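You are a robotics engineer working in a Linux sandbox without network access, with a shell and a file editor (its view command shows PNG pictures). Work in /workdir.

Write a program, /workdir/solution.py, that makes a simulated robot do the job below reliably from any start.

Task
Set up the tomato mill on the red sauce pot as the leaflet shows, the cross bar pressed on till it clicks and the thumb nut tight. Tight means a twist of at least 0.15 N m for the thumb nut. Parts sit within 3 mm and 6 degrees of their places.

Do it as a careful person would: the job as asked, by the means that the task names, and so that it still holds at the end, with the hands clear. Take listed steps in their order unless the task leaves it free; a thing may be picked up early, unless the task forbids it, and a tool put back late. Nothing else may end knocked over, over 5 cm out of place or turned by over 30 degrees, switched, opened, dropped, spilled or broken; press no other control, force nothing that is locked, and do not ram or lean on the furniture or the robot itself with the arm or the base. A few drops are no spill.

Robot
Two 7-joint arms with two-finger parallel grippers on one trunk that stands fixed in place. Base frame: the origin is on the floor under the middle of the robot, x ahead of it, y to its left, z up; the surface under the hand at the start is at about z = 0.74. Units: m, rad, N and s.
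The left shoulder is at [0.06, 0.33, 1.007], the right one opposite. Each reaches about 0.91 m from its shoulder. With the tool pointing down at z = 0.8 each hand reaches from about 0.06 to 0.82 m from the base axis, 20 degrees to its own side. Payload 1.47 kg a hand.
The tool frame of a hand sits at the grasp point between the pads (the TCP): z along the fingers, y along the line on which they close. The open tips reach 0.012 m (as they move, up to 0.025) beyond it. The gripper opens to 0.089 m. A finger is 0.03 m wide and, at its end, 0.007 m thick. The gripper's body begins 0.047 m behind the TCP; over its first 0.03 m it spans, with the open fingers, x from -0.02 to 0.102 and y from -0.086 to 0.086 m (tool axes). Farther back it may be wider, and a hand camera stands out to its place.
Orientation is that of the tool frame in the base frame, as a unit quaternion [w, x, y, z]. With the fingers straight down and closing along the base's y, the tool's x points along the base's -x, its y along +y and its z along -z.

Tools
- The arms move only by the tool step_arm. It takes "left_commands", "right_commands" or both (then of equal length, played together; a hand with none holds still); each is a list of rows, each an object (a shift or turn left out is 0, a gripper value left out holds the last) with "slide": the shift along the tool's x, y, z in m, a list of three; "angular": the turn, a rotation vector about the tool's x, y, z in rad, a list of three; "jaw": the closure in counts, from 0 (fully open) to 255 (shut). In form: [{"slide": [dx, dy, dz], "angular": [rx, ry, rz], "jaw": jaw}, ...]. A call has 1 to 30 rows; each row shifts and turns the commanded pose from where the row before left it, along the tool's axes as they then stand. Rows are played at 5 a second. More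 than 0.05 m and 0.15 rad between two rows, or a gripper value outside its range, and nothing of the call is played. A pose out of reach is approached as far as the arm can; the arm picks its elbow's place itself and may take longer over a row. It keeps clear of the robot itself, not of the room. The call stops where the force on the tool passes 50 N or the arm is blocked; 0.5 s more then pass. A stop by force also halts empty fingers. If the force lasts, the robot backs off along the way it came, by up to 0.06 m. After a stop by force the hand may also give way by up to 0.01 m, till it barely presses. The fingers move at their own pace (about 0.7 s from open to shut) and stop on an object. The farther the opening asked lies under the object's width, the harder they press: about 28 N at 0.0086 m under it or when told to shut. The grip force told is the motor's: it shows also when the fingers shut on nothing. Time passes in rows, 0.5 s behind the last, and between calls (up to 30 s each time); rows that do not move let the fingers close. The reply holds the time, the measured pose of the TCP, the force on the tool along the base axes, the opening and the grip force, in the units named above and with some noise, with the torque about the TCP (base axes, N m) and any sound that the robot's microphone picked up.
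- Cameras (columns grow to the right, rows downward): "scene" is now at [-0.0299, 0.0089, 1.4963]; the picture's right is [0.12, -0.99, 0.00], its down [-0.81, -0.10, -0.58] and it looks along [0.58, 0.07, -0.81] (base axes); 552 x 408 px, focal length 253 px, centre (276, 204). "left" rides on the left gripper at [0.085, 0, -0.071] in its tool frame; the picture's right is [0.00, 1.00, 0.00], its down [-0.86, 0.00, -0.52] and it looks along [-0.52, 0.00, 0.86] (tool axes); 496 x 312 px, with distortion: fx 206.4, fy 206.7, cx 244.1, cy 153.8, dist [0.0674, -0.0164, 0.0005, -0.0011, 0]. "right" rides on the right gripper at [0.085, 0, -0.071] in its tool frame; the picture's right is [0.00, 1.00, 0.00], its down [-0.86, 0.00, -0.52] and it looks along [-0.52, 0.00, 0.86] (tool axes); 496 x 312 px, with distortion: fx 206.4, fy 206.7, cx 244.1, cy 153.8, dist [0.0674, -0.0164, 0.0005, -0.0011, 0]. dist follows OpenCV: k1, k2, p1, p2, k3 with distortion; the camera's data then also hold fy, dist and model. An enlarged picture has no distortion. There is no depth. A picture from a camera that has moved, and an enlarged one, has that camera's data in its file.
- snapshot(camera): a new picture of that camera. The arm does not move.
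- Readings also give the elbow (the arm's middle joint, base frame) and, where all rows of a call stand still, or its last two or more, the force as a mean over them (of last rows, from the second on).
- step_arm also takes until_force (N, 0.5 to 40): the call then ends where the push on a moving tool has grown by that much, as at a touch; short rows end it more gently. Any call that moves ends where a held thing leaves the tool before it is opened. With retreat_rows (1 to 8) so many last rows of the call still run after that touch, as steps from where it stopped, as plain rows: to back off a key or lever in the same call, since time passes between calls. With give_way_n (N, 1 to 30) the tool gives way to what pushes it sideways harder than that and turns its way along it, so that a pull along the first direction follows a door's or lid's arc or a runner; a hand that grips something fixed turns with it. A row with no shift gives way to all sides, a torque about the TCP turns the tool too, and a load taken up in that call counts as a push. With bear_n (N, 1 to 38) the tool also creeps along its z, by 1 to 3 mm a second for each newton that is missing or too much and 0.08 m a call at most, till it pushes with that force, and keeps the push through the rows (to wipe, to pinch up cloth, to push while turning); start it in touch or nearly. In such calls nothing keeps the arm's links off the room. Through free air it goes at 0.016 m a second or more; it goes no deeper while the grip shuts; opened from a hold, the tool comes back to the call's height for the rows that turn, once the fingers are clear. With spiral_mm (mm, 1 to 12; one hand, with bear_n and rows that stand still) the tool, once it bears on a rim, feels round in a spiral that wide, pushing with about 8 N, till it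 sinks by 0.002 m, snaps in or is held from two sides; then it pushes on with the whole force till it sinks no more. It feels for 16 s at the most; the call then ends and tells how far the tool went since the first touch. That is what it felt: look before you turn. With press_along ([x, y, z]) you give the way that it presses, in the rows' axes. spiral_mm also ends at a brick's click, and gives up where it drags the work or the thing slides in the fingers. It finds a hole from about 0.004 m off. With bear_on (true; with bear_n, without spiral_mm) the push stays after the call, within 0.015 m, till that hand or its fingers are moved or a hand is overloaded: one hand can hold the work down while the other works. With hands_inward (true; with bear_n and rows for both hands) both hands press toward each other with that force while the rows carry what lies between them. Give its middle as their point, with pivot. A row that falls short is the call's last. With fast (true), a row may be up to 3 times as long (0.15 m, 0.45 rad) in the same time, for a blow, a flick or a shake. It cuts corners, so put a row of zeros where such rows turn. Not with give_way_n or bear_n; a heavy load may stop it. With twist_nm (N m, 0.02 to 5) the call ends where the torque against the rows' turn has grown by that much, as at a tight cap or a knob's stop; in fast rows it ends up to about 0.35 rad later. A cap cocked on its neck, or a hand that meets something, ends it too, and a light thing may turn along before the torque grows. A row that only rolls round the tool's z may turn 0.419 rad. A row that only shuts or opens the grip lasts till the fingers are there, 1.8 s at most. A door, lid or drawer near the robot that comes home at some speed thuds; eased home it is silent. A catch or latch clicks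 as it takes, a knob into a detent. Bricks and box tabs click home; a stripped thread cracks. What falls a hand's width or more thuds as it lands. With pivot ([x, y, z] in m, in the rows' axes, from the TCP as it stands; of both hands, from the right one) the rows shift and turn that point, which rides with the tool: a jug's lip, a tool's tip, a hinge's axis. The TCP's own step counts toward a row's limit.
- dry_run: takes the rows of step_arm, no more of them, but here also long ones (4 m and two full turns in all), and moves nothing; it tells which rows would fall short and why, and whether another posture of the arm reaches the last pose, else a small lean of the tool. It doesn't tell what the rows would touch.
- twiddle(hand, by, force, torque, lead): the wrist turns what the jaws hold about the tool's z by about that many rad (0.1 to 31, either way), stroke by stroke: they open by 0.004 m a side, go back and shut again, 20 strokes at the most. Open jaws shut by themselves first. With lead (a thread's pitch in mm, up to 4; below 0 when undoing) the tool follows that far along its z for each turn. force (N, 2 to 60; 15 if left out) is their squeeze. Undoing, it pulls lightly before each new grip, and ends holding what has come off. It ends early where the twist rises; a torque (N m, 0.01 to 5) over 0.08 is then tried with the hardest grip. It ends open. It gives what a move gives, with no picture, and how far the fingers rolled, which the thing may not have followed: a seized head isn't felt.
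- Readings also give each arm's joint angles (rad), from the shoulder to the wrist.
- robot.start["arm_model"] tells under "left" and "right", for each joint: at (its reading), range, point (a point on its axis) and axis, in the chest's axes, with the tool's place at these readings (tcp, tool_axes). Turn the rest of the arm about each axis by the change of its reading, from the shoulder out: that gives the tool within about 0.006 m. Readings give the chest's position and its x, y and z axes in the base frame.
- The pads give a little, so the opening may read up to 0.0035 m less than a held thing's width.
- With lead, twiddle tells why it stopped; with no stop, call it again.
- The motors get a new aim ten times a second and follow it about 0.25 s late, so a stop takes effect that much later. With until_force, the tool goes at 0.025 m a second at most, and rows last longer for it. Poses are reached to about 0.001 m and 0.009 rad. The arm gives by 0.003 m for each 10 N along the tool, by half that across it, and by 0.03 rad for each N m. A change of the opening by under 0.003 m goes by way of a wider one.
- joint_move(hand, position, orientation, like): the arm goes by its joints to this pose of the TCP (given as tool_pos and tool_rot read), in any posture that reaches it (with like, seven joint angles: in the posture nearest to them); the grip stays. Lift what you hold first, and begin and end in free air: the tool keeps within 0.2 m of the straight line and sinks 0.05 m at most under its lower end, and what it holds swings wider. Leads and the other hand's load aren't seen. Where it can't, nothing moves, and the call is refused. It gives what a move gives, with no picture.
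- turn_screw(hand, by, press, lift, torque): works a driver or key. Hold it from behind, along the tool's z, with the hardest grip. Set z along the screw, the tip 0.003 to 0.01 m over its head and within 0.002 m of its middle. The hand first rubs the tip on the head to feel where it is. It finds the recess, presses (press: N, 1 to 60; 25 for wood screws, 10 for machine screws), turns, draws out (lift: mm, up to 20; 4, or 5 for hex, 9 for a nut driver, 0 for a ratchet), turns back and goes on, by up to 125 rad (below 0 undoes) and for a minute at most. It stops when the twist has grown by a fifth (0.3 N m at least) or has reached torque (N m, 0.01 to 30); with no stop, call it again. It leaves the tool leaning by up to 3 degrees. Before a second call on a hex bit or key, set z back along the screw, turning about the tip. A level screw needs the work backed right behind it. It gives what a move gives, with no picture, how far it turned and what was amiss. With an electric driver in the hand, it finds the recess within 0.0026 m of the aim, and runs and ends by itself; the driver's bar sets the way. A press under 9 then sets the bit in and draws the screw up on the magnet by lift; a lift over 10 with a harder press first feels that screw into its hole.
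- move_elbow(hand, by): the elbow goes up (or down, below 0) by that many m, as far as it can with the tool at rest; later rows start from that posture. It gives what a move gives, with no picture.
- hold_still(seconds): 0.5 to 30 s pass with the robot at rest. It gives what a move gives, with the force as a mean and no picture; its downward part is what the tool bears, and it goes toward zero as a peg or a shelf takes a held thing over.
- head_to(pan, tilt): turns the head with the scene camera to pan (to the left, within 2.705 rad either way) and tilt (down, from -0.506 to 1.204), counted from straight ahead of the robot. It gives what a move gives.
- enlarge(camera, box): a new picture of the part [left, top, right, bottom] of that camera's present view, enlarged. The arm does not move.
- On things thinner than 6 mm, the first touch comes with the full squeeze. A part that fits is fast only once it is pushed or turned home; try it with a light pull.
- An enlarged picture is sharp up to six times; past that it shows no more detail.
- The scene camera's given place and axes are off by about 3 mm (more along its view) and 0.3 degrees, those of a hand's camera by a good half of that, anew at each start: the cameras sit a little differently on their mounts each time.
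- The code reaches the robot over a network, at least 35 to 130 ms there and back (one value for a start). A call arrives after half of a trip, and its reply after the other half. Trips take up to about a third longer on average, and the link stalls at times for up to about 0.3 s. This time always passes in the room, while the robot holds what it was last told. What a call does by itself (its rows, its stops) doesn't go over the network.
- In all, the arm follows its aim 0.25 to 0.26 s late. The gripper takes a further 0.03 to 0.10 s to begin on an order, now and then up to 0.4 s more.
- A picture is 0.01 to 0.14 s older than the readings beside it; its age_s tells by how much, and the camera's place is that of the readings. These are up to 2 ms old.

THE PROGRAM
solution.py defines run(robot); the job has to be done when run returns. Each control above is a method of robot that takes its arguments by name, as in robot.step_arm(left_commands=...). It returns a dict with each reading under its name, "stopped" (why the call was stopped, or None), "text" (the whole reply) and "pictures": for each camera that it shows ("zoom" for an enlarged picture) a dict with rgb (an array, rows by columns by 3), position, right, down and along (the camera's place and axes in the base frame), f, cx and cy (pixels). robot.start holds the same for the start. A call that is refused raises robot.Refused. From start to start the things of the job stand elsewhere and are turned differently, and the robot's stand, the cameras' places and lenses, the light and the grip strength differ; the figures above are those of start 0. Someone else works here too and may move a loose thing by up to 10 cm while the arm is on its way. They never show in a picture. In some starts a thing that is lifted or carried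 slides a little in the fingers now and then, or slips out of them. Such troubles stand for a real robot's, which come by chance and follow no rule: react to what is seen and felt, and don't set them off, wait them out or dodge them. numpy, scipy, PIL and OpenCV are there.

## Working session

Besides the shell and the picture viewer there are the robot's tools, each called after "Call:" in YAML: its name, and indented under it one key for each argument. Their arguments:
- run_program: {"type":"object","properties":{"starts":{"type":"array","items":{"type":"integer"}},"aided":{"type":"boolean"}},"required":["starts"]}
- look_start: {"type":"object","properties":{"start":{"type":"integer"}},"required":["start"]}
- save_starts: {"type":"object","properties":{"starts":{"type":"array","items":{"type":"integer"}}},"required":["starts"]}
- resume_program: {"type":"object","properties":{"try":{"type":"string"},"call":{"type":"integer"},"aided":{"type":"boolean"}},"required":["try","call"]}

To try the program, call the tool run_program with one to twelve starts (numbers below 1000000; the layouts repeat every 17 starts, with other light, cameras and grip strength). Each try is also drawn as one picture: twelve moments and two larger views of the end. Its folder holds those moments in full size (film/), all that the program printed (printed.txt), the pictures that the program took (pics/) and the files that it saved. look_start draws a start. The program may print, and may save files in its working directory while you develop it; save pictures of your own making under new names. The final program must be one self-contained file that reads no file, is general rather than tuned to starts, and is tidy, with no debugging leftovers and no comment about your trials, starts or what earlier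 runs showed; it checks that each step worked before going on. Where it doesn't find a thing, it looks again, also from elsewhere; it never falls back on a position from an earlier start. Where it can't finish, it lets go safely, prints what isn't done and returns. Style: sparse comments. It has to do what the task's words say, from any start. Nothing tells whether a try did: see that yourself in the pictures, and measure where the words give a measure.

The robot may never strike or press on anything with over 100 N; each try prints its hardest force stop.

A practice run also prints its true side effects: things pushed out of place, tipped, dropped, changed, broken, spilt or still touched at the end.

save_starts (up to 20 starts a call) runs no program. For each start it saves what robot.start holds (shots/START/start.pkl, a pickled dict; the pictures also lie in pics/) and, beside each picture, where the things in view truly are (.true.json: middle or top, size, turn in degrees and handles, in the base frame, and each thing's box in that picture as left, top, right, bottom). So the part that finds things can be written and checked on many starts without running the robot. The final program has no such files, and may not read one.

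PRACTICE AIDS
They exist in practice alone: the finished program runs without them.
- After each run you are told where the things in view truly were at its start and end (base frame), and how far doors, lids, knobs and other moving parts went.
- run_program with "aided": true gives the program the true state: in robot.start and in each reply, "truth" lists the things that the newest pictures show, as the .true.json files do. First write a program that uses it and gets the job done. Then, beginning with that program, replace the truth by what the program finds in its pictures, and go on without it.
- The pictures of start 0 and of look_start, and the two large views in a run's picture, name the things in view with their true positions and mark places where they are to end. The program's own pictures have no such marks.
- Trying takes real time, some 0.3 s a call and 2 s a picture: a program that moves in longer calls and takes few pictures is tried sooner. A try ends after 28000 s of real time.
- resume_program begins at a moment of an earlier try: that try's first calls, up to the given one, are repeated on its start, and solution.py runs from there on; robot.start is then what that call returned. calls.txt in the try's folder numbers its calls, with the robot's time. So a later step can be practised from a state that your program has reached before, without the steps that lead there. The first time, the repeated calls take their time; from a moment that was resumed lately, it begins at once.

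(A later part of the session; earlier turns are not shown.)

```bash
cd /workdir; cat dev/tail.py dev/sm.py dev/rep.py dev/mk.sh dev/replay.py; cat dev/lib.py
```

```text
# ================= dev logging
import pickle, time, traceback, builtins, os
_LOG = open('log.txt', 'w'); _TR = {}; _REC = []; _J = []
def _w(*a):
    _LOG.write(('%.0f ' % _J[0].readings['t'] if _J else '') + ' '.join(str(x) for x in a) + '\n'); _LOG.flush()
def print(*a):
    _w('>>>', *a)
    if str(a[0]).startswith(('Not done', 'The mill')): builtins.print(str(a)[:40])
def _show(T): return '(%.1f,%.1f,%.1f) y%.1f l%.1f' % (*(T[:3, 3] * 1000), bearing(T[:, 0]) / DEG, lean(T) / DEG)
def _err(name, T):
    t = _TR.get(name)
    if not t: return ''
    y = t['yaw'] * DEG; c = np.array(t['centre'], float); m = place(T, SHAPES[name].centre)
    if name == 'bowl': y += TURN / 4; c -= 0.052 * heading(y); m = place(T, 0.04 * Z)
    if name == 'crank': c -= 0.041 * heading(y); m = place(T, 0.02 * Z)
    dy = wrap(bearing(T[:, 0]) - y, np.pi if name in ('pot', 'bar') else TURN) / DEG if name in ('pot', 'bowl', 'paddle', 'bar', 'crank') else 0
    return 'ERR(%.1f,%.1f,%.1f) dy%.1f tilt%d' % (*(m - c)[:2] * 1000, (place(T, SHAPES[name].hull)[:, 2].min() - t['foot_top_z'][0]) * 1000, dy, t['tilt'])
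class _Proxy:
    def __init__(s, r): s._r = r; s.start = r.start; s.Refused = r.Refused; s.n = 0
    def __getattr__(s, k):
        f = getattr(s._r, k)
        def g(**kw):
            s.n += 1
            try: o = f(**kw)
            except s.Refused as e: _w('REFUSED', k, str(e)[:200]); raise
            for t in o.get('truth', []) if o.get('pictures') else []: _TR[t['name'].split()[-1]] = t
            extra = [l[:150] for l in o['text'].split('\n') if not l.startswith(('t:', 'left', 'right', 'chest', 'head', 'taken', 'stops so', 'zoom', 'scene', 'truth'))]
            if k not in ('enlarge', 'snapshot'):
                h = kw.get('hand') or ('left' if 'left_commands' in kw else 'right')
                _LOG.write('    #%d %s %s t%.1f p%s F%s M%s gap %.1f q3 %.2f %s\n' % (s.n, k, h[0], o['t'], np.round(np.array(o[h + '_tool_pos']) * 1000, 1).tolist(), o[h + '_wrist_force'], o[h + '_wrist_torque'], o[h + '_finger_gap'] * 1000, o[h + '_joint angles'][2], extra or ''))
                if _J and _J[0].wall is not None and k in ('step_arm', 'joint_move'):
                    a = getattr(_J[0], h); c = a.chain.links(np.array([o[h + '_joint angles']]))[0][:, 1].min() - LINK - _J[0].wall
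                    if c < 0.008: _w('NEARWALL %.1f' % (c * 1000))
                    if k == 'joint_move' and abs(np.array(o[h + '_joint angles']) - kw['like']).max() > 0.15: _w('POSTURE', np.round(kw['like'], 2), o[h + '_joint angles'])
            return o
        return g
def _vd(v): return dict(png=cv2.imencode('.png', v.rgb)[1], f=v.f, middle=v.middle, nominal=v.nominal, mount=v.mount.copy(), fingers=v.fingers)
def _rec(kind, **k):
    _REC.append(dict(kind=kind, t=_J[0].readings['t'], truth=dict(_TR), **k)); pickle.dump(_REC[-1], open('rec.pkl', 'ab'))
def _wrap(cls, name, after=None, before=None):
    f = getattr(cls, name)
    def g(self, *a, **k):
        t = time.process_time(); ctx = before(self, *a, **k) if before else None
        try: r = f(self, *a, **k)
        except Setback as e:
            if after: after(self, e, ctx, time.process_time() - t, *a, **k)
            raise
        if after: after(self, r, ctx, time.process_time() - t, *a, **k)
        return r
    setattr(cls, name, g)
_AG = []; _agreement = agreement
def agreement(views, shape, T, others=()):
    r = _agreement(views, shape, T, others); _AG.append((r, T, views)); del _AG[:-8]; return r
def _after_match(s, r, ctx, dt, arm, name, views, starts, shifts, step):
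    sh, T, _ = _AG[-1]
    _w('MATCH#%d' % len(_REC), name, 'FAIL' if isinstance(r, Setback) else 'ok', np.round(sh, 2), _show(T), _err(name, T), 'cpu%.0f' % dt, np.round(arm.mount * 1000, 1) if len(views) > 2 else '')
    _rec('match', name=name, views=[_vd(v) for v in views], guess=ctx.get(name), T=T, things=ctx, fitted=list(s.fitted), nstarts=len(starts))
_wrap(Scene, 'match', _after_match, lambda s, *a: dict(s.things))
def _after_hand(s, r, ctx, dt, arm):
    name, G = ctx; T = arm.pose @ arm.grasp; d = arm.grasp @ inv(G); pv = (TIP - 0.008) * Z
    _w('HAND#%d' % len(_REC), name, 'FAIL' if isinstance(r, Setback) else 'ok', [round(float(a[0][0]), 2) for a in _AG[-4:]], 'd', np.round((place(d, pv) - pv) * 1000, 1), np.round(rotvec(d) / DEG, 1), _show(T), _err(name, T), 'cpu%.0f' % dt)
    _rec('hand', name=name, views=[_vd(v) for v in _AG[-1][2]], guess=arm.pose @ G, T=T, tool=arm.pose, things=dict(s.things))
_wrap(Scene, 'look_in_hand', _after_hand, lambda s, arm: (arm.held, arm.grasp.copy()))
def _after_last(label):
    def f(s, r, ctx, dt, arm, name, *a):
        sh, T, views = _AG[-1]; nm = name if label == 'GRASP' else 'pot' if name == 'bowl' else 'bowl'
        _w(label + '#%d' % len(_REC), nm, r or 'ok', np.round(sh, 2), _show(T), _err(nm, T), 'gap %.1f' % (arm.gap * 1000))
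        _rec(label, name=nm, views=[_vd(views[-1])], T=T, tool=arm.pose, things=dict(s.things))
    return f
_wrap(Job, 'grasp', _after_last('GRASP')); _wrap(Job, 'check_base', _after_last('BASE'))
def _after_plan(s, r, ctx, dt, arm, name, T, goals, rise, makeshift=False):
    if r: P = r[0] @ inv(r[1]); _w('PLAN', name, 'makeshift' * makeshift, 'tilt %.0f pitch %.0f yaw %.0f gap %.0f q' % (np.arccos(-P[2, 2]) / DEG, np.arccos(np.clip(-r[1][2, 2], -1, 1)) / DEG, bearing(P[:, 0]) / DEG, r[3] * 1000), np.round(r[4], 2), 'cpu%.0f' % dt)
    else: _w('PLAN', name, 'makeshift' * makeshift, 'NONE cpu%.0f' % dt)
_wrap(Job, 'plan', _after_plan)
_wrap(Scene, 'survey', lambda s, r, c, dt: _w('SURVEY', np.round(s.table, 3), 'cpu%.0f' % dt, *['\n      %s %s %s' % (n, _show(T), _err(n, T)) for n, T in s.things.items()]))
_wrap(Scene, 'sightings', lambda s, r, c, dt, o, n: (_w('SIGHT#%d' % len(_REC), n, [_show(T) + _err(n, T) for T in r], 'cpu%.0f' % dt), _rec('sight', name=n, views=[_vd(o.view)], things=dict(s.things), table=s.table, backdrop=s.backdrop, T=r[0] if r else np.eye(4))))
for _n in ('install', 'put_on', 'insert', 'click', 'set_aside', 'rake', 'bring_pot', 'tighten', 'centre', 'back_off'):
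    _wrap(Job, _n, None, lambda s, *a, _n=_n: _w('--', _n, *[x for x in a if isinstance(x, str)], 'call', s.robot.n))
_wrap(Job, 'persist', None, lambda s, step, *a: pickle.dump(dict(n=s.robot.n, step=(step.__name__, *a), mounts=(s.left.mount, s.right.mount), **{k: getattr(s, k) for k in ('things', 'fitted', 'table', 'wall', 'fixtures', 'backdrop')}), open('state.pkl', 'ab')))
_init = Scene.__init__
def _init2(s, robot): _init(s, robot); _J.append(s)
Scene.__init__ = _init2
_run = run
def run(robot):
    try: _run(_Proxy(robot))
    except Exception: _w(traceback.format_exc()); builtins.print(traceback.format_exc()[-700:])
    _w('END cpu %.0f' % time.process_time(), *['\n      %s %s' % (n, {k: t[k] for k in ('centre', 'yaw', 'tilt', 'foot_top_z')}) for n, t in _TR.items()])
import sys,re,glob
for r in sys.argv[1:]:
  for f in sorted(glob.glob('/workdir/runs/%s*/log.txt'%r)):
    L=open(f).read().split('\n'); print('==',f.split('/')[-2],'L%d'%(int(re.search(r'start(\d+)',f).group(1))%17)); ins=[]; part=''; n0=None
    for l in L:
        m=re.match(r'\d+ -- put_on (\w+)',l)
        if m: part=m.group(1)
        if n0 is not None and l.startswith('    #'): n0+=1
        elif n0 is not None and not 'NEARWALL' in l: ins.append('%s:%d'%(part[:3],n0)); n0=None
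        if '-- insert' in l: n0=0
        if l.startswith('    #'):
            if re.search(r'heard: (?!snap)|blocked|passed 50|left the tool|fell short',l): print('   ',l[4:40],l[l.find("['")if "['" in l else l.find('["'):][:130])
            continue
        if l.startswith('      ') or 'POSTURE' in l: continue
        e=re.search(r'ERR\((.*?),(.*?),(.*?)\)',l); big=e and 'SIGHT' not in l and max(abs(float(e.group(1))),abs(float(e.group(2))))>(5 if 'HAND' in l and 'bowl' in l else 2.6)
        if big or re.search(r'>>>|FAIL|NONE|REFUSED|NEARWALL|SIGHT|-- (rake|set_aside)|Error|File|END',l): print(l[:165])
    print('   inserts',' '.join(ins))
import re
def rep(path,name,body):
    s=open(path).read()
    m=re.search(r'^( *)(def|class) %s\b'%name,s,re.M); ind=m.group(1)
    e=re.search(r'\n\n+(?=%s)'%('|'.join(' '*k+r'\S' for k in range(0,len(ind)+1,4))+r'|\Z'),s[m.start():])
    open(path,'w').write(s[:m.start()]+body.strip('\n')+s[m.start()+e.start():])
def sub(path,a,b):
    s=open(path).read(); assert s.count(a)==1,(s.count(a),a); open(path,'w').write(s.replace(a,b))
#!/bin/bash
cd /workdir; cat src/*.py > solution.py; [ "$1" = clean ] || cat dev/tail.py >> solution.py; python3 -m py_compile solution.py && wc -l solution.py
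exec(open('/workdir/dev/lib.py').read())
import types
_t=open('/workdir/dev/tail.py').read(); _TR={}; exec(_t[_t.index('def _show'):_t.index('class _Proxy')])
AG=[]; _ag=agreement
def agreement(views,shape,T,others=()):
    r=_ag(views,shape,T,others); AG.append((r,T)); return r
def replay(run,names=None,kinds=('match','hand'),upto=999):
    s=Scene.__new__(Scene); M={'left':np.zeros(6),'right':np.zeros(6)}; last={}; G=None; side='left'; out=[]
    for i,r in enumerate(recs(run)[:upto]):
        if r['kind']=='sight': continue
        n=r['name']; _TR.clear(); _TR.update(r['truth']); s.things=dict(r['things']); cal=len(r['views'])==4
        if cal and M['left'].any(): side='right'
        if names and n not in names and not cal: continue
        arm=types.SimpleNamespace(mount=M[side],held=None); V=views_of(r,M[side]); t=time.time(); ok='ok'
        if r['kind']=='match':
            if 'match' not in kinds and not cal: last[n]=fit(V,SHAPES[n],*settled(n,r['T']),s.neighbours(n,r['T'])); continue
            s.fitted=r['fitted']; g=r['guess']
            if r['nstarts']>1: a=(likely_poses(n,g),grid(spread(0.021,0.003),spread(0.021,0.003),[0] if n=='pot' else [0,.004,.008,.012]),0.003)
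            else: a=([g],grid(spread(0.006,0.002),spread(0.006,0.002),spread(0.006,0.003)),0.002)
            try: s.match(arm,n,V,*a)
            except Setback: ok='FAIL'
            sh,T=AG[-1]; last[n]=T
            print(i,'M',n,ok,np.round(sh,2),'z%.1f l%.1f'%(T[2,3]*1000,lean(T)/DEG),_err(n,T),np.round(arm.mount*1000,1) if cal else '')
        elif r['kind']=='GRASP':
            T=fit(V,SHAPES[n],last.get(n,r['T']),[.0005,.0005,.0002,.003,.003,.01]); G=inv(r['tool'])@T; first=True
        elif r['kind']=='hand' and 'hand' in kinds:
            if first: G[1,3]=(inv(r['tool'])@r['guess'])[1,3] if n=='bowl' else G[1,3]-(G@np.r_[np.array(PINCHES[n][0])*MM,1])[1]
            first=False; arm.pose,arm.grasp,arm.held,arm.photo=r['tool'],G,n,lambda *a:V[0]; AG.clear()
            try: s.look_in_hand(arm)
            except Setback: ok='FAIL'
            d=arm.grasp@inv(G); pv=(TIP-.008)*Z; G=arm.grasp; T=arm.pose@G
            print(i,'H',n,ok,[round(float(a[0][0]),2) for a in AG],'d',np.round((place(d,pv)-pv)*1000,1),np.round(rotvec(d)/DEG,1),'l%.1f'%(lean(T)/DEG),_err(n,T),'%.0fs'%(time.time()-t))
            out.append((i,V[0],T,n))
    return out
if __name__=='__main__':
    replay(sys.argv[1],sys.argv[2].split(',') if len(sys.argv)>2 and sys.argv[2]!='-' else None,sys.argv[3].split(',') if len(sys.argv)>3 else ('match','hand'))
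import glob,pickle,sys,json,time,os
for _f in sorted(glob.glob('/workdir/src/[1-8]*.py')): exec(compile(open(_f).read(),_f,'exec'))
np.set_printoptions(precision=4,suppress=True,linewidth=160)
def from_truth(t):
    n=t['name'].split()[-1]; y=t['yaw']*DEG; c=np.array(t['centre'],float); c[2]=t['foot_top_z'][0]
    if n=='bowl': y+=TURN/4; c-=0.052*heading(y)
    if n=='crank': c-=0.041*heading(y)
    return frame(c,rot(y*Z))
def tdict(tr): return {t['name'].split()[-1]:t for t in (tr.values() if isinstance(tr,dict) else tr)}
def overlay(v,items,sc=2,others=(),gamma=0.75,crop=False,label=None):
    im=cv2.resize(v.rgb[...,::-1],None,fx=sc,fy=sc,interpolation=cv2.INTER_CUBIC); im=(255*(im/255.)**gamma).astype(np.uint8); us=[]
    for sh,T in items:
        p,a=v.edges(sh,T,others)
        if not len(p): continue
        u=(v.project(place(T,p))+.5)*sc-.5; us.append(u)
        for x in np.round(u).astype(int): cv2.circle(im,tuple(x),0 if sc<1.9 else 1,(0,255,0),-1)
    if crop and us:
        u=np.vstack(us); lo=np.maximum(u.min(0)-25,0).astype(int); hi=(u.max(0)+25).astype(int); im=im[lo[1]:hi[1],lo[0]:hi[0]].copy()
    if label: cv2.putText(im,label,(3,13),0,0.45,(0,255,255),1)
    return im
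def sheet(ims,cols,out='/tmp/a.png'):
    H=max(i.shape[0] for i in ims);W=max(i.shape[1] for i in ims)
    ims=[cv2.copyMakeBorder(i,0,H-i.shape[0]+2,0,W-i.shape[1]+2,0) for i in ims]
    while len(ims)%cols: ims.append(np.zeros_like(ims[0]))
    cv2.imwrite(out,np.vstack([np.hstack(ims[i:i+cols]) for i in range(0,len(ims),cols)]))
def survey_data(k): return pickle.load(open(glob.glob('/workdir/runs/00[89]_start%d/survey.pkl'%(k+17))[0],'rb'))
def tcp(o,h='right'):
    q=o[h+'_tool_rot']; return frame(o[h+'_tool_pos'],Rotation.from_quat([*q[1:],q[0]]).as_matrix())
def show(T): return '%s yaw %.1f lean %.1f'%(np.round(T[:3,3]*1000,1),bearing(T[:,0])/DEG,lean(T)/DEG)
def tune(make,theta,steps,groups,rounds=4):
    """groups: [views,T,doubt,calibrate]"""
    def val(th):
        S=make(**th); return sum(agreement(g[0],S,g[1]).sum() for g in groups)/sum(len(g[0]) for g in groups)
    for r in range(rounds):
        S=make(**theta)
        for g in groups: g[1]=fit(g[0],S,g[1],g[2],calibrate=g[3],reaches=(2,1,.7))
        for k in steps:
            d=np.array([-3,-2,-1,0,1,2,3])*steps[k]*(1 if r<2 else .5); v=[val({**theta,k:theta[k]+x}) for x in d]
            v=np.convolve(np.pad(v,1,'edge'),[.2,.6,.2],'valid'); theta[k]=round(float(theta[k]+d[np.argmax(v)]),2)
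        print(round(val(theta),4),theta,flush=True)
    return make(**theta)
def logged(r): return pickle.load(open('/workdir/runs/'+r+'/log.pkl','rb'))
def recs(r):
    f=open(glob.glob('/workdir/runs/'+r+'*/rec.pkl')[0],'rb'); out=[]
    while True:
        try: out.append(pickle.load(f))
        except EOFError: return out
def views_of(rec,mount=None):
    m=rec['views'][0]['mount'].copy() if mount is None else mount; out=[]
    for d in rec['views']:
        R=d['nominal']; out.append(View(dict(rgb=cv2.imdecode(d['png'],1),f=d['f'],cx=d['middle'][0],cy=d['middle'][1],position=R[:3,3],right=R[:3,0],down=R[:3,1],along=R[:3,2]),m,d['fingers']))
    return out
```

```bash
cd /workdir; python3 dev/sm.py 027_start37 | head -80; grep -n "REFUSED" runs/027_start37/log.txt | head; grep -c REFUSED runs/02*/log.txt
```

```text
== 027_start37 L3
106 REFUSED joint_move it found no way there; nothing moved
109 >>> setback: the left arm did not get where it was sent
111 -- set_aside call 52
120 REFUSED joint_move it found no way there; nothing moved
141 MATCH#7 pot FAIL [0.06 0.03] (578.1,35.4,740.0) y70.4 l0.0 ERR(-53.2,96.1,-0.0) dy70.4 tilt0 cpu3 
141 >>> the pot is not where it was expected: looking further
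147 SIGHT#8 pot ['(633.7,-60.8,740.0) y173.3 l0.0ERR(3.0,0.1,-0.1) dy-6.7 tilt0'] cpu1
165 MATCH#10 bowl FAIL [0.02 0.08] (584.5,275.8,740.0) y171.6 l0.0 ERR(103.8,-5.3,0.1) dy-144.4 tilt0 cpu2 
165 >>> the bowl is not where it was expected: looking further
171 SIGHT#11 bowl ['(480.9,278.8,740.0) y-43.8 l0.1ERR(0.4,-2.2,0.0) dy0.2 tilt0'] cpu8
209 REFUSED joint_move it found no way there; nothing moved
214 >>> setback: the left arm did not get where it was sent
214 -- set_aside call 109
334 PLAN disc  NONE cpu5
353 -- set_aside call 176
477 PLAN spring  NONE cpu1
477 PLAN spring makeshift NONE cpu1
477 -- rake spring call 264
477 >>> setback: the spring lies where the hand cannot get at it
492 PLAN spring  NONE cpu1
492 PLAN spring makeshift NONE cpu1
492 -- rake spring call 269
492 >>> setback: the spring lies where the hand cannot get at it
506 PLAN spring  NONE cpu1
506 PLAN spring makeshift NONE cpu1
506 -- rake spring call 274
506 >>> setback: the spring lies where the hand cannot get at it
521 PLAN spring  NONE cpu1
521 PLAN spring makeshift NONE cpu1
521 -- rake spring call 279
521 >>> setback: the spring lies where the hand cannot get at it
536 PLAN spring  NONE cpu1
536 PLAN spring makeshift NONE cpu1
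536 -- rake spring call 284
536 >>> setback: the spring lies where the hand cannot get at it
545 >>> Not done: fit the spring, fit the bar, fit the crank, fit the nut, tighten the nut, centre the mill
545 END cpu 176 
   inserts bow:16 dis:12 pad:20
50:106 REFUSED joint_move it found no way there; nothing moved
58:120 REFUSED joint_move it found no way there; nothing moved
98:209 REFUSED joint_move it found no way there; nothing moved
runs/025_start36/log.txt:0
runs/025_start50/log.txt:1
runs/025_start51/log.txt:1
runs/026_start36/log.txt:0
runs/026_start50/log.txt:0
runs/026_start51/log.txt:0
runs/027_start35/log.txt:0
runs/027_start37/log.txt:3
runs/027_start40/log.txt:0
runs/027_start42/log.txt:0
```

```bash
cd /workdir; for r in 35 42; do echo == $r; awk '/-- centre/{f=1} f' runs/027_start$r/log.txt | grep -v "joint_move" | cut -c1-170 | head -70; done
```

```text
== 35
880 -- centre call 541
890 MATCH#72 pot ok [0.37 0.35 0.37] (581.4,76.7,740.0) y178.7 l0.0 ERR(0.8,0.6,-0.0) dy2.7 tilt0 cpu1 [ 0.6 -0.2 -1.8 -2.7  0.6 -0.8]
890 MATCH#73 bowl ok [0.59 0.69 0.57] (578.0,75.9,804.4) y176.4 l0.2 ERR(-0.9,0.5,0.4) dy0.4 tilt0 cpu2 [ 0.6 -0.2 -1.8 -2.7  0.6 -0.8]
890 MATCH#74 nut ok [0.65 0.75] (576.6,77.2,918.0) y19.9 l1.0 ERR(-1.2,1.2,-0.1) dy0.0 tilt1 cpu0 [ 0.6 -0.2 -1.8 -2.7  0.6 -0.8]
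    #556 step_arm r t900.0 p[577.0, 78.0, 947.9] F[-0.3, -0.1, 0.0] M[0.04, -0.01, -0.02] gap 39.4 q3 0.03 
    #557 step_arm r t901.1 p[577.5, 77.5, 948.0] F[2.0, -1.1, 1.0] M[-0.05, -0.07, 0.02] gap 26.1 q3 0.03 
    #558 step_arm r t902.9 p[579.4, 78.4, 948.1] F[-1.5, -2.9, 2.2] M[-0.08, 0.1, 0.04] gap 26.1 q3 0.03 
    #559 step_arm r t904.0 p[580.5, 78.6, 947.0] F[-0.5, -0.6, -0.5] M[0.0, -0.02, -0.01] gap 39.9 q3 0.03 
    #560 step_arm r t905.4 p[581.8, 78.4, 986.8] F[-0.1, 0.9, 0.5] M[-0.01, -0.01, 0.01] gap 39.9 q3 0.03 
911 POSTURE [ 0.71 -0.06  0.    2.53  0.82 -0.04  1.45] [0.564, -0.061, 0.157, 2.527, 0.892, -0.038, 1.389]
914 MATCH#75 pot ok [0.38 0.33 0.36] (581.4,76.5,740.0) y178.6 l0.0 ERR(0.8,0.3,-0.0) dy2.6 tilt0 cpu1 [ 0.6 -0.2 -1.8 -2.7  0.6 -0.8]
914 MATCH#76 bowl ok [0.61 0.68 0.6 ] (577.9,77.5,804.3) y176.8 l0.1 ERR(-0.9,1.1,0.4) dy-0.2 tilt0 cpu2 [ 0.6 -0.2 -1.8 -2.7  0.6 -0.8]
914 MATCH#77 nut ok [0.62 0.74] (576.9,78.8,917.9) y19.8 l0.8 ERR(-1.1,1.6,-0.2) dy0.0 tilt1 cpu0 [ 0.6 -0.2 -1.8 -2.7  0.6 -0.8]
    #575 step_arm r t923.9 p[577.1, 78.2, 946.9] F[0.4, 0.9, -0.3] M[-0.01, -0.01, 0.02] gap 39.9 q3 0.05 
    #576 step_arm r t925.0 p[577.5, 77.9, 947.1] F[0.6, -1.1, 0.3] M[0.02, -0.02, -0.02] gap 26.0 q3 0.05 
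    #577 step_arm r t926.8 p[579.9, 77.8, 947.1] F[-2.9, 0.1, 0.7] M[0.05, 0.16, 0.01] gap 26.0 q3 0.05 
    #578 step_arm r t927.9 p[581.9, 76.9, 947.2] F[0.7, 0.2, 0.3] M[0.02, 0.01, 0.04] gap 40.0 q3 0.05 
    #579 step_arm r t929.3 p[580.5, 77.6, 988.1] F[-0.2, -0.4, -0.3] M[0.01, -0.02, 0.01] gap 40.0 q3 0.05 
938 MATCH#78 pot ok [0.35 0.34 0.38] (581.4,76.6,740.0) y178.7 l0.0 ERR(0.8,0.5,-0.0) dy2.7 tilt0 cpu1 [ 0.6 -0.2 -1.8 -2.7  0.6 -0.8]
938 MATCH#79 bowl ok [0.59 0.65 0.57] (577.9,78.2,804.3) y177.2 l0.2 ERR(-0.0,0.7,0.3) dy0.2 tilt0 cpu2 [ 0.6 -0.2 -1.8 -2.7  0.6 -0.8]
938 MATCH#80 nut ok [0.65 0.67] (577.7,79.0,918.0) y17.0 l1.3 ERR(-0.6,1.0,-0.1) dy0.0 tilt1 cpu0 [ 0.6 -0.2 -1.8 -2.7  0.6 -0.8]
    #593 step_arm r t946.5 p[577.5, 79.2, 946.4] F[-0.1, 0.0, 0.9] M[0.0, 0.01, 0.0] gap 40.0 q3 0.05 
    #594 step_arm r t947.8 p[577.8, 78.9, 946.5] F[0.3, -0.4, 0.3] M[-0.04, -0.05, 0.01] gap 26.0 q3 0.05 
    #595 step_arm r t949.6 p[581.4, 78.2, 946.5] F[-2.6, 1.4, -0.4] M[0.03, 0.13, -0.01] gap 26.0 q3 0.05 
    #596 step_arm r t950.7 p[582.5, 78.0, 947.2] F[-0.2, -0.9, 0.9] M[-0.01, 0.0, 0.02] gap 39.9 q3 0.05 
    #597 step_arm r t952.0 p[582.6, 77.6, 988.2] F[-0.1, 0.1, -0.2] M[-0.02, 0.0, 0.02] gap 39.9 q3 0.05 
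961 MATCH#81 pot ok [0.37 0.34 0.39] (581.4,76.9,740.0) y178.8 l0.0 ERR(0.8,0.7,-0.1) dy2.8 tilt0 cpu1 [ 0.6 -0.2 -1.8 -2.7  0.6 -0.8]
961 MATCH#82 bowl ok [0.56 0.67 0.55] (579.2,78.3,804.3) y177.0 l0.2 ERR(-0.7,0.9,0.3) dy-0.0 tilt0 cpu2 [ 0.6 -0.2 -1.8 -2.7  0.6 -0.8]
961 MATCH#83 nut ok [0.66 0.68] (578.4,79.2,918.1) y20.1 l0.9 ERR(-1.6,1.1,-0.0) dy0.0 tilt1 cpu0 [ 0.6 -0.2 -1.8 -2.7  0.6 -0.8]
    #612 step_arm r t970.5 p[577.6, 79.7, 947.7] F[-0.5, 0.7, 0.1] M[-0.01, -0.01, 0.05] gap 39.9 q3 0.03 
    #613 step_arm r t972.0 p[577.9, 79.3, 948.0] F[1.3, -1.5, 0.7] M[-0.03, -0.07, 0.0] gap 26.2 q3 0.02 
    #614 step_arm r t973.6 p[580.3, 78.9, 947.7] F[-1.6, 1.5, 2.4] M[0.07, 0.17, -0.01] gap 26.2 q3 0.03 
    #615 step_arm r t974.7 p[581.0, 78.9, 946.5] F[1.2, -0.2, -0.5] M[-0.01, -0.03, 0.01] gap 40.1 q3 0.02 
    #616 step_arm r t976.1 p[580.7, 77.1, 987.3] F[-0.4, 0.0, 0.0] M[0.01, -0.02, -0.02] gap 40.1 q3 0.03 
976 >>> setback: the mill does not stay in the middle of the pot
976 -- back_off call 616
    #617 step_arm r t977.4 p[581.4, 77.1, 1005.5] F[-0.4, -0.7, 0.1] M[-0.02, 0.01, -0.02] gap 40.1 q3 0.03 
977 -- centre call 617
984 POSTURE [ 0.71 -0.06  0.    2.53  0.82 -0.04  1.45] [0.565, -0.058, 0.154, 2.529, 0.876, -0.042, 1.403]
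986 MATCH#84 pot ok [0.38 0.36 0.37] (581.3,76.8,740.0) y178.8 l0.0 ERR(0.7,0.7,-0.0) dy2.8 tilt0 cpu1 [ 0.6 -0.2 -1.8 -2.7  0.6 -0.8]
986 MATCH#85 bowl ok [0.56 0.64 0.55] (578.6,79.5,804.4) y177.2 l0.2 ERR(-0.4,1.1,0.4) dy0.2 tilt0 cpu2 [ 0.6 -0.2 -1.8 -2.7  0.6 -0.8]
986 MATCH#86 nut ok [0.65 0.6 ] (578.0,81.1,918.1) y19.3 l1.3 ERR(-0.3,2.0,-0.1) dy0.0 tilt1 cpu0 [ 0.6 -0.2 -1.8 -2.7  0.6 -0.8]
    #632 step_arm r t996.2 p[578.4, 81.8, 946.2] F[-0.3, -0.6, -0.7] M[-0.02, -0.04, 0.01] gap 40.1 q3 0.03 
    #633 step_arm r t997.5 p[578.6, 81.3, 946.6] F[1.2, -2.3, 1.2] M[-0.1, -0.01, 0.0] gap 25.3 q3 0.03 
    #634 step_arm r t999.3 p[579.9, 78.7, 946.6] F[-1.1, 2.1, -0.3] M[0.16, 0.05, 0.01] gap 25.3 q3 0.03 
    #635 step_arm r t1000.4 p[580.8, 77.8, 947.6] F[-0.2, 0.6, 0.6] M[0.0, 0.0, -0.04] gap 40.5 q3 0.03 
    #636 step_arm r t1001.8 p[581.9, 77.8, 986.3] F[-0.4, -0.1, 0.3] M[-0.01, 0.0, -0.02] gap 40.5 q3 0.03 
1010 MATCH#87 pot ok [0.35 0.36 0.36] (581.2,76.4,740.0) y178.7 l0.0 ERR(0.6,0.3,0.0) dy2.7 tilt0 cpu1 [ 0.6 -0.2 -1.8 -2.7  0.6 -0.8]
1010 MATCH#88 bowl ok [0.57 0.65 0.57] (578.5,80.2,804.3) y177.0 l0.1 ERR(-0.4,0.8,0.4) dy0.0 tilt0 cpu2 [ 0.6 -0.2 -1.8 -2.7  0.6 -0.8]
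1010 MATCH#89 nut ok [0.63 0.72] (577.6,81.0,918.1) y18.9 l0.9 ERR(-0.5,0.9,0.0) dy0.0 tilt1 cpu0 [ 0.6 -0.2 -1.8 -2.7  0.6 -0.8]
    #651 step_arm r t1020.4 p[577.2, 81.0, 946.3] F[-0.2, -0.4, 0.0] M[0.01, 0.03, 0.03] gap 40.5 q3 0.03 
    #652 step_arm r t1021.5 p[577.3, 80.7, 946.4] F[0.4, -0.8, 0.4] M[-0.07, 0.01, 0.03] gap 25.4 q3 0.03 
    #653 step_arm r t1023.5 p[579.1, 78.4, 946.5] F[-0.8, 2.0, 0.4] M[0.15, 0.09, 0.02] gap 25.4 q3 0.03 
    #654 step_arm r t1024.6 p[581.0, 77.3, 946.6] F[0.1, 0.0, -0.1] M[0.02, -0.01, 0.04] gap 40.1 q3 0.03 
    #655 step_arm r t1026.0 p[580.3, 76.1, 985.6] F[1.7, -1.1, 0.6] M[0.02, -0.01, 0.02] gap 40.1 q3 0.03 
1035 MATCH#90 pot ok [0.36 0.36 0.37] (581.1,76.3,740.0) y178.7 l0.0 ERR(0.5,0.2,-0.0) dy2.7 tilt0 cpu1 [ 0.6 -0.2 -1.8 -2.7  0.6 -0.8]
1035 MATCH#91 bowl ok [0.58 0.65 0.55] (578.5,79.9,804.3) y177.0 l0.1 ERR(-0.4,0.5,0.4) dy0.0 tilt0 cpu2 [ 0.6 -0.2 -1.8 -2.7  0.6 -0.8]
1035 MATCH#92 nut ok [0.61 0.69] (577.6,80.3,917.9) y19.9 l0.8 ERR(-1.5,1.2,-0.2) dy0.0 tilt1 cpu1 [ 0.6 -0.2 -1.8 -2.7  0.6 -0.8]
    #670 step_arm r t1044.8 p[577.3, 79.6, 946.8] F[-0.4, -0.5, -0.2] M[-0.02, -0.02, 0.01] gap 40.1 q3 0.03 
    #671 step_arm r t1046.0 p[577.2, 79.6, 946.6] F[0.4, -0.4, -0.2] M[0.03, 0.01, -0.01] gap 25.4 q3 0.03 
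    #672 step_arm r t1047.9 p[579.0, 77.3, 946.6] F[0.2, 2.7, 0.2] M[0.15, 0.05, 0.02] gap 25.4 q3 0.03 
    #673 step_arm r t1049.1 p[579.8, 76.3, 946.3] F[-0.2, 0.3, 0.4] M[0.02, 0.04, -0.02] gap 40.2 q3 0.03 
    #674 step_arm r t1050.4 p[579.5, 75.8, 988.3] F[0.6, 0.1, -0.4] M[0.02, -0.01, -0.01] gap 40.2 q3 0.03 
1060 MATCH#93 pot ok [0.4  0.36 0.35] (581.0,76.7,740.0) y179.0 l0.0 ERR(0.3,0.5,-0.0) dy3.0 tilt0 cpu1 [ 0.6 -0.2 -1.8 -2.7  0.6 -0.8]
1060 MATCH#94 bowl ok [0.57 0.65 0.54] (579.0,78.5,804.5) y176.7 l0.1 ERR(-0.9,0.1,0.5) dy-0.3 tilt0 cpu2 [ 0.6 -0.2 -1.8 -2.7  0.6 -0.8]
1060 MATCH#95 nut ok [0.67 0.69] (578.8,78.9,918.1) y19.6 l1.0 ERR(-1.4,0.8,0.0) dy0.0 tilt1 cpu1 [ 0.6 -0.2 -1.8 -2.7  0.6 -0.8]
    #689 step_arm r t1069.8 p[578.3, 80.8, 947.6] F[0.2, 1.1, 0.2] M[0.0, 0.02, -0.03] gap 40.2 q3 0.02 
    #690 step_arm r t1071.3 p[578.6, 79.7, 947.7] F[0.1, -0.8, -0.1] M[-0.08, -0.03, 0.0] gap 25.0 q3 0.02 
    #691 step_arm r t1072.9 p[579.9, 78.8, 947.5] F[-3.0, 1.0, 2.6] M[0.16, 0.08, -0.01] gap 25.0 q3 0.03 
    #692 step_arm r t1074.0 p[580.8, 77.5, 946.4] F[-0.1, -0.1, -0.2] M[0.02, -0.01, -0.01] gap 40.1 q3 0.02 
== 42
751 -- centre call 410
761 MATCH#65 pot ok [0.38 0.42 0.35] (560.4,79.8,740.0) y-177.8 l0.1 ERR(0.8,-0.2,-0.1) dy2.2 tilt0 cpu1 [-1.5 -0.9  3.4  3.2 -0.8  0.9]
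761 MATCH#66 bowl ok [0.66 0.6  0.55] (556.4,84.5,804.7) y-179.6 l0.4 ERR(-0.5,1.2,0.6) dy0.4 tilt0 cpu2 [-1.5 -0.9  3.4  3.2 -0.8  0.9]
761 MATCH#67 nut ok [0.59 0.68] (557.9,85.2,918.4) y-5.2 l2.0 ERR(-0.4,0.4,0.1) dy0.0 tilt1 cpu1 [-1.5 -0.9  3.4  3.2 -0.8  0.9]
    #424 step_arm r t770.2 p[557.9, 85.3, 947.8] F[0.0, -0.3, 0.5] M[-0.01, 0.0, -0.01] gap 39.9 q3 0.02 
    #425 step_arm r t771.6 p[558.0, 85.2, 947.9] F[0.4, 0.4, 0.1] M[-0.04, -0.01, -0.02] gap 25.2 q3 0.02 
    #426 step_arm r t773.7 p[560.5, 81.8, 947.4] F[-2.9, 1.2, -0.1] M[0.14, 0.15, -0.02] gap 25.2 q3 0.03 
    #427 step_arm r t774.9 p[562.7, 79.8, 947.5] F[-0.9, -0.8, 0.1] M[0.02, 0.01, 0.01] gap 39.9 q3 0.02 
    #428 step_arm r t776.2 p[562.2, 79.6, 987.0] F[-0.5, 0.1, -0.4] M[0.02, -0.05, -0.03] gap 39.9 q3 0.02 
786 MATCH#68 pot ok [0.36 0.37 0.36] (560.7,80.2,740.1) y-177.3 l0.0 ERR(1.1,0.1,0.0) dy2.7 tilt0 cpu1 [-1.5 -0.9  3.4  3.2 -0.8  0.9]
786 MATCH#69 bowl ok [0.67 0.57 0.6 ] (558.7,82.7,804.6) y-179.8 l0.3 ERR(-0.3,0.5,0.5) dy0.2 tilt0 cpu2 [-1.5 -0.9  3.4  3.2 -0.8  0.9]
786 MATCH#70 nut ok [0.63 0.73] (559.0,83.3,918.3) y-9.8 l2.7 ERR(-0.2,-0.4,-0.1) dy0.0 tilt2 cpu0 [-1.5 -0.9  3.4  3.2 -0.8  0.9]
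    #442 step_arm r t794.6 p[559.2, 83.4, 947.5] F[0.3, -0.1, 0.6] M[-0.01, 0.02, 0.03] gap 39.9 q3 0.03 
    #443 step_arm r t795.9 p[559.2, 83.4, 947.5] F[0.0, -0.1, 0.3] M[-0.01, -0.03, -0.02] gap 25.2 q3 0.03 
    #444 step_arm r t797.5 p[560.3, 81.8, 947.2] F[-3.0, 1.3, 0.0] M[0.12, 0.07, 0.02] gap 25.2 q3 0.04 
    #445 step_arm r t798.6 p[561.8, 80.2, 947.5] F[0.7, 0.1, -0.6] M[0.01, 0.0, -0.01] gap 40.3 q3 0.03 
    #446 step_arm r t800.0 p[561.9, 79.9, 987.0] F[0.2, 0.6, -0.1] M[0.0, 0.01, -0.01] gap 40.3 q3 0.04 
810 MATCH#71 pot ok [0.38 0.4  0.37] (560.5,80.2,740.0) y-177.4 l0.0 ERR(0.9,0.1,0.0) dy2.6 tilt0 cpu1 [-1.5 -0.9  3.4  3.2 -0.8  0.9]
810 MATCH#72 bowl ok [0.63 0.58 0.57] (559.0,82.7,804.7) y-179.9 l0.2 ERR(-0.0,0.6,0.7) dy0.1 tilt0 cpu2 [-1.5 -0.9  3.4  3.2 -0.8  0.9]
810 MATCH#73 nut ok [0.59 0.66] (558.9,83.3,918.4) y-11.6 l2.2 ERR(-0.2,-0.3,0.1) dy0.0 tilt2 cpu1 [-1.5 -0.9  3.4  3.2 -0.8  0.9]
    #460 step_arm r t818.2 p[558.9, 82.8, 947.5] F[-0.1, -0.3, 0.3] M[0.03, -0.02, 0.01] gap 40.3 q3 0.02 
    #461 step_arm r t819.5 p[558.9, 82.9, 947.6] F[0.0, 0.7, 0.5] M[-0.04, 0.0, 0.01] gap 25.2 q3 0.02 
    #462 step_arm r t821.1 p[560.1, 81.1, 947.2] F[-2.2, 2.1, -0.1] M[0.11, 0.06, 0.02] gap 25.2 q3 0.03 
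    #463 step_arm r t822.2 p[560.9, 80.5, 947.2] F[0.4, 0.6, 0.2] M[-0.01, 0.0, 0.04] gap 40.2 q3 0.02 
    #464 step_arm r t823.6 p[560.4, 80.7, 987.7] F[-0.7, 0.6, 0.2] M[0.03, 0.0, 0.01] gap 40.2 q3 0.03 
833 MATCH#74 pot ok [0.37 0.4  0.36] (560.5,80.4,740.0) y-177.3 l0.0 ERR(0.9,0.3,-0.0) dy2.7 tilt0 cpu1 [-1.5 -0.9  3.4  3.2 -0.8  0.9]
833 MATCH#75 bowl ok [0.68 0.58 0.6 ] (558.9,82.6,804.7) y-179.8 l0.3 ERR(-0.0,0.4,0.6) dy0.2 tilt0 cpu2 [-1.5 -0.9  3.4  3.2 -0.8  0.9]
833 MATCH#76 nut ok [0.65 0.69] (559.3,83.2,918.6) y-10.4 l2.5 ERR(0.1,-0.4,0.2) dy0.0 tilt2 cpu1 [-1.5 -0.9  3.4  3.2 -0.8  0.9]
    #478 step_arm r t841.6 p[559.2, 83.1, 947.5] F[0.0, -0.2, -0.3] M[0.01, 0.0, 0.02] gap 40.2 q3 0.05 
    #479 step_arm r t843.0 p[559.2, 83.1, 947.7] F[1.0, -0.8, 0.3] M[-0.02, -0.02, 0.0] gap 25.2 q3 0.05 
    #480 step_arm r t844.5 p[559.9, 82.0, 947.3] F[-2.0, 0.9, 0.1] M[0.14, 0.14, -0.05] gap 25.2 q3 0.05 
    #481 step_arm r t845.7 p[561.1, 81.0, 947.5] F[0.1, -0.1, 0.6] M[0.01, -0.01, 0.01] gap 39.8 q3 0.05 
    #482 step_arm r t847.0 p[561.5, 81.2, 987.1] F[1.0, 0.8, 0.1] M[0.0, 0.02, 0.04] gap 39.8 q3 0.05 
847 >>> setback: the mill does not stay in the middle of the pot
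847 -- back_off call 482
    #483 step_arm r t848.4 p[561.6, 80.7, 1007.7] F[0.2, -0.6, -0.2] M[0.03, -0.03, 0.05] gap 39.8 q3 0.05 
848 -- centre call 483
858 MATCH#77 pot ok [0.35 0.39 0.35] (560.6,80.0,740.1) y-177.6 l0.0 ERR(1.0,-0.1,-0.0) dy2.4 tilt0 cpu1 [-1.5 -0.9  3.4  3.2 -0.8  0.9]
858 MATCH#78 bowl ok [0.65 0.52 0.54] (558.7,82.7,804.6) y-179.9 l0.3 ERR(-0.4,0.6,0.5) dy0.1 tilt0 cpu2 [-1.5 -0.9  3.4  3.2 -0.8  0.9]
858 MATCH#79 nut ok [0.69 0.72] (559.1,83.5,918.6) y-7.4 l2.8 ERR(-0.3,-0.3,0.2) dy0.0 tilt2 cpu0 [-1.5 -0.9  3.4  3.2 -0.8  0.9]
    #497 step_arm r t866.7 p[558.6, 83.8, 947.5] F[0.3, 0.0, -0.9] M[-0.01, 0.0, -0.01] gap 39.8 q3 0.03 
    #498 step_arm r t868.2 p[558.7, 83.8, 947.6] F[0.7, 0.1, 0.6] M[0.0, -0.09, 0.0] gap 25.2 q3 0.03 
    #499 step_arm r t870.0 p[560.7, 81.3, 947.5] F[-1.6, 2.3, 1.1] M[0.19, 0.1, 0.03] gap 25.2 q3 0.03 
    #500 step_arm r t871.1 p[561.5, 80.6, 947.3] F[0.0, -0.3, -0.5] M[-0.01, -0.01, 0.0] gap 39.9 q3 0.03 
    #501 step_arm r t872.5 p[561.5, 80.5, 986.9] F[-0.2, -1.2, -1.0] M[-0.01, 0.01, 0.01] gap 39.9 q3 0.03 
881 MATCH#80 pot ok [0.39 0.39 0.37] (560.4,80.2,740.0) y-177.4 l0.0 ERR(0.9,0.1,-0.0) dy2.6 tilt0 cpu1 [-1.5 -0.9  3.4  3.2 -0.8  0.9]
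881 MATCH#81 bowl ok [0.57 0.67 0.58] (558.7,82.7,804.8) y-179.8 l0.3 ERR(-0.2,0.5,0.7) dy0.2 tilt0 cpu2 [-1.5 -0.9  3.4  3.2 -0.8  0.9]
881 MATCH#82 nut ok [0.69 0.69] (558.8,84.4,918.7) y-3.5 l2.0 ERR(-0.5,0.5,0.4) dy0.0 tilt2 cpu1 [-1.5 -0.9  3.4  3.2 -0.8  0.9]
    #515 step_arm r t889.7 p[558.7, 84.2, 947.6] F[-0.5, -0.1, 0.3] M[-0.01, -0.01, 0.0] gap 39.9 q3 -0.01 
    #516 step_arm r t890.9 p[558.7, 83.9, 947.7] F[-1.1, -0.2, 0.8] M[-0.05, -0.01, 0.02] gap 25.5 q3 -0.01 
    #517 step_arm r t892.5 p[560.5, 82.1, 947.5] F[-0.6, 0.6, -0.2] M[0.09, 0.04, 0.0] gap 25.5 q3 -0.01 
    #518 step_arm r t893.8 p[560.8, 81.5, 947.7] F[-0.3, -0.8, 0.8] M[0.04, 0.01, -0.02] gap 39.6 q3 -0.01 
    #519 step_arm r t895.2 p[560.6, 81.4, 987.3] F[1.1, -0.1, -0.5] M[0.04, -0.01, -0.03] gap 39.6 q3 -0.01 
905 MATCH#83 pot ok [0.41 0.38 0.36] (560.5,80.2,740.0) y-177.5 l0.0 ERR(0.8,0.1,-0.0) dy2.5 tilt0 cpu1 [-1.5 -0.9  3.4  3.2 -0.8  0.9]
905 MATCH#84 bowl ok [0.55 0.64 0.53] (559.1,83.1,804.7) y-179.8 l0.3 ERR(0.1,0.9,0.6) dy0.2 tilt0 cpu2 [-1.5 -0.9  3.4  3.2 -0.8  0.9]
905 MATCH#85 nut ok [0.72 0.64] (560.4,84.5,918.4) y-18.6 l4.0 ERR(0.9,0.9,-0.1) dy0.0 tilt2 cpu0 [-1.5 -0.9  3.4  3.2 -0.8  0.9]
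    #533 step_arm r t913.0 p[560.3, 84.3, 947.3] F[1.0, 0.2, 0.7] M[0.01, 0.01, 0.01] gap 39.6 q3 -0.03 
    #534 step_arm r t914.4 p[560.4, 84.2, 947.5] F[0.3, -0.3, 0.3] M[-0.07, 0.0, -0.02] gap 25.9 q3 -0.03 
    #535 step_arm r t916.0 p[561.9, 81.8, 947.2] F[0.2, 1.4, -0.2] M[0.17, 0.01, 0.0] gap 25.7 q3 -0.03 
    #536 step_arm r t917.3 p[561.9, 81.0, 947.2] F[0.6, -0.6, 0.5] M[-0.02, 0.0, 0.01] gap 39.7 q3 -0.03 
    #537 step_arm r t918.7 p[562.0, 81.2, 987.6] F[0.6, 0.5, 1.0] M[-0.01, -0.02, 0.01] gap 39.7 q3 -0.03 
928 MATCH#86 pot ok [0.39 0.38 0.37] (560.8,80.1,740.1) y-177.4 l0.1 ERR(1.2,0.0,-0.0) dy2.6 tilt0 cpu1 [-1.5 -0.9  3.4  3.2 -0.8  0.9]
928 MATCH#87 bowl ok [0.58 0.66 0.55] (559.3,83.6,804.6) y-179.6 l0.2 ERR(-0.6,1.5,0.6) dy0.4 tilt0 cpu2 [-1.5 -0.9  3.4  3.2 -0.8  0.9]
928 MATCH#88 nut ok [0.68 0.7 ] (559.7,84.7,918.6) y-10.7 l2.7 ERR(0.2,-0.2,0.2) dy0.0 tilt2 cpu1 [-1.5 -0.9  3.4  3.2 -0.8  0.9]
    #552 step_arm r t939.4 p[559.6, 84.5, 947.5] F[-0.6, 0.4, 0.3] M[0.05, -0.01, 0.0] gap 39.7 q3 0.01 
    #553 step_arm r t940.7 p[559.6, 84.5, 947.4] F[0.0, 1.2, -0.2] M[0.01, 0.0, 0.03] gap 25.0 q3 0.01 
    #554 step_arm r t942.5 p[560.9, 81.8, 947.2] F[0.4, 3.0, -0.4] M[0.12, 0.03, 0.0] gap 25.0 q3 0.01 
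    #555 step_arm r t943.6 p[561.0, 80.2, 947.2] F[-0.3, 0.1, 0.1] M[-0.02, 0.0, -0.01] gap 40.5 q3 0.01 
    #556 step_arm r t945.0 p[561.0, 80.7, 987.6] F[0.3, -0.2, -0.2] M[0.01, 0.0, 0.02] gap 40.5 q3 0.01 
945 >>> setback: the mill does not stay in the middle of the pot
```

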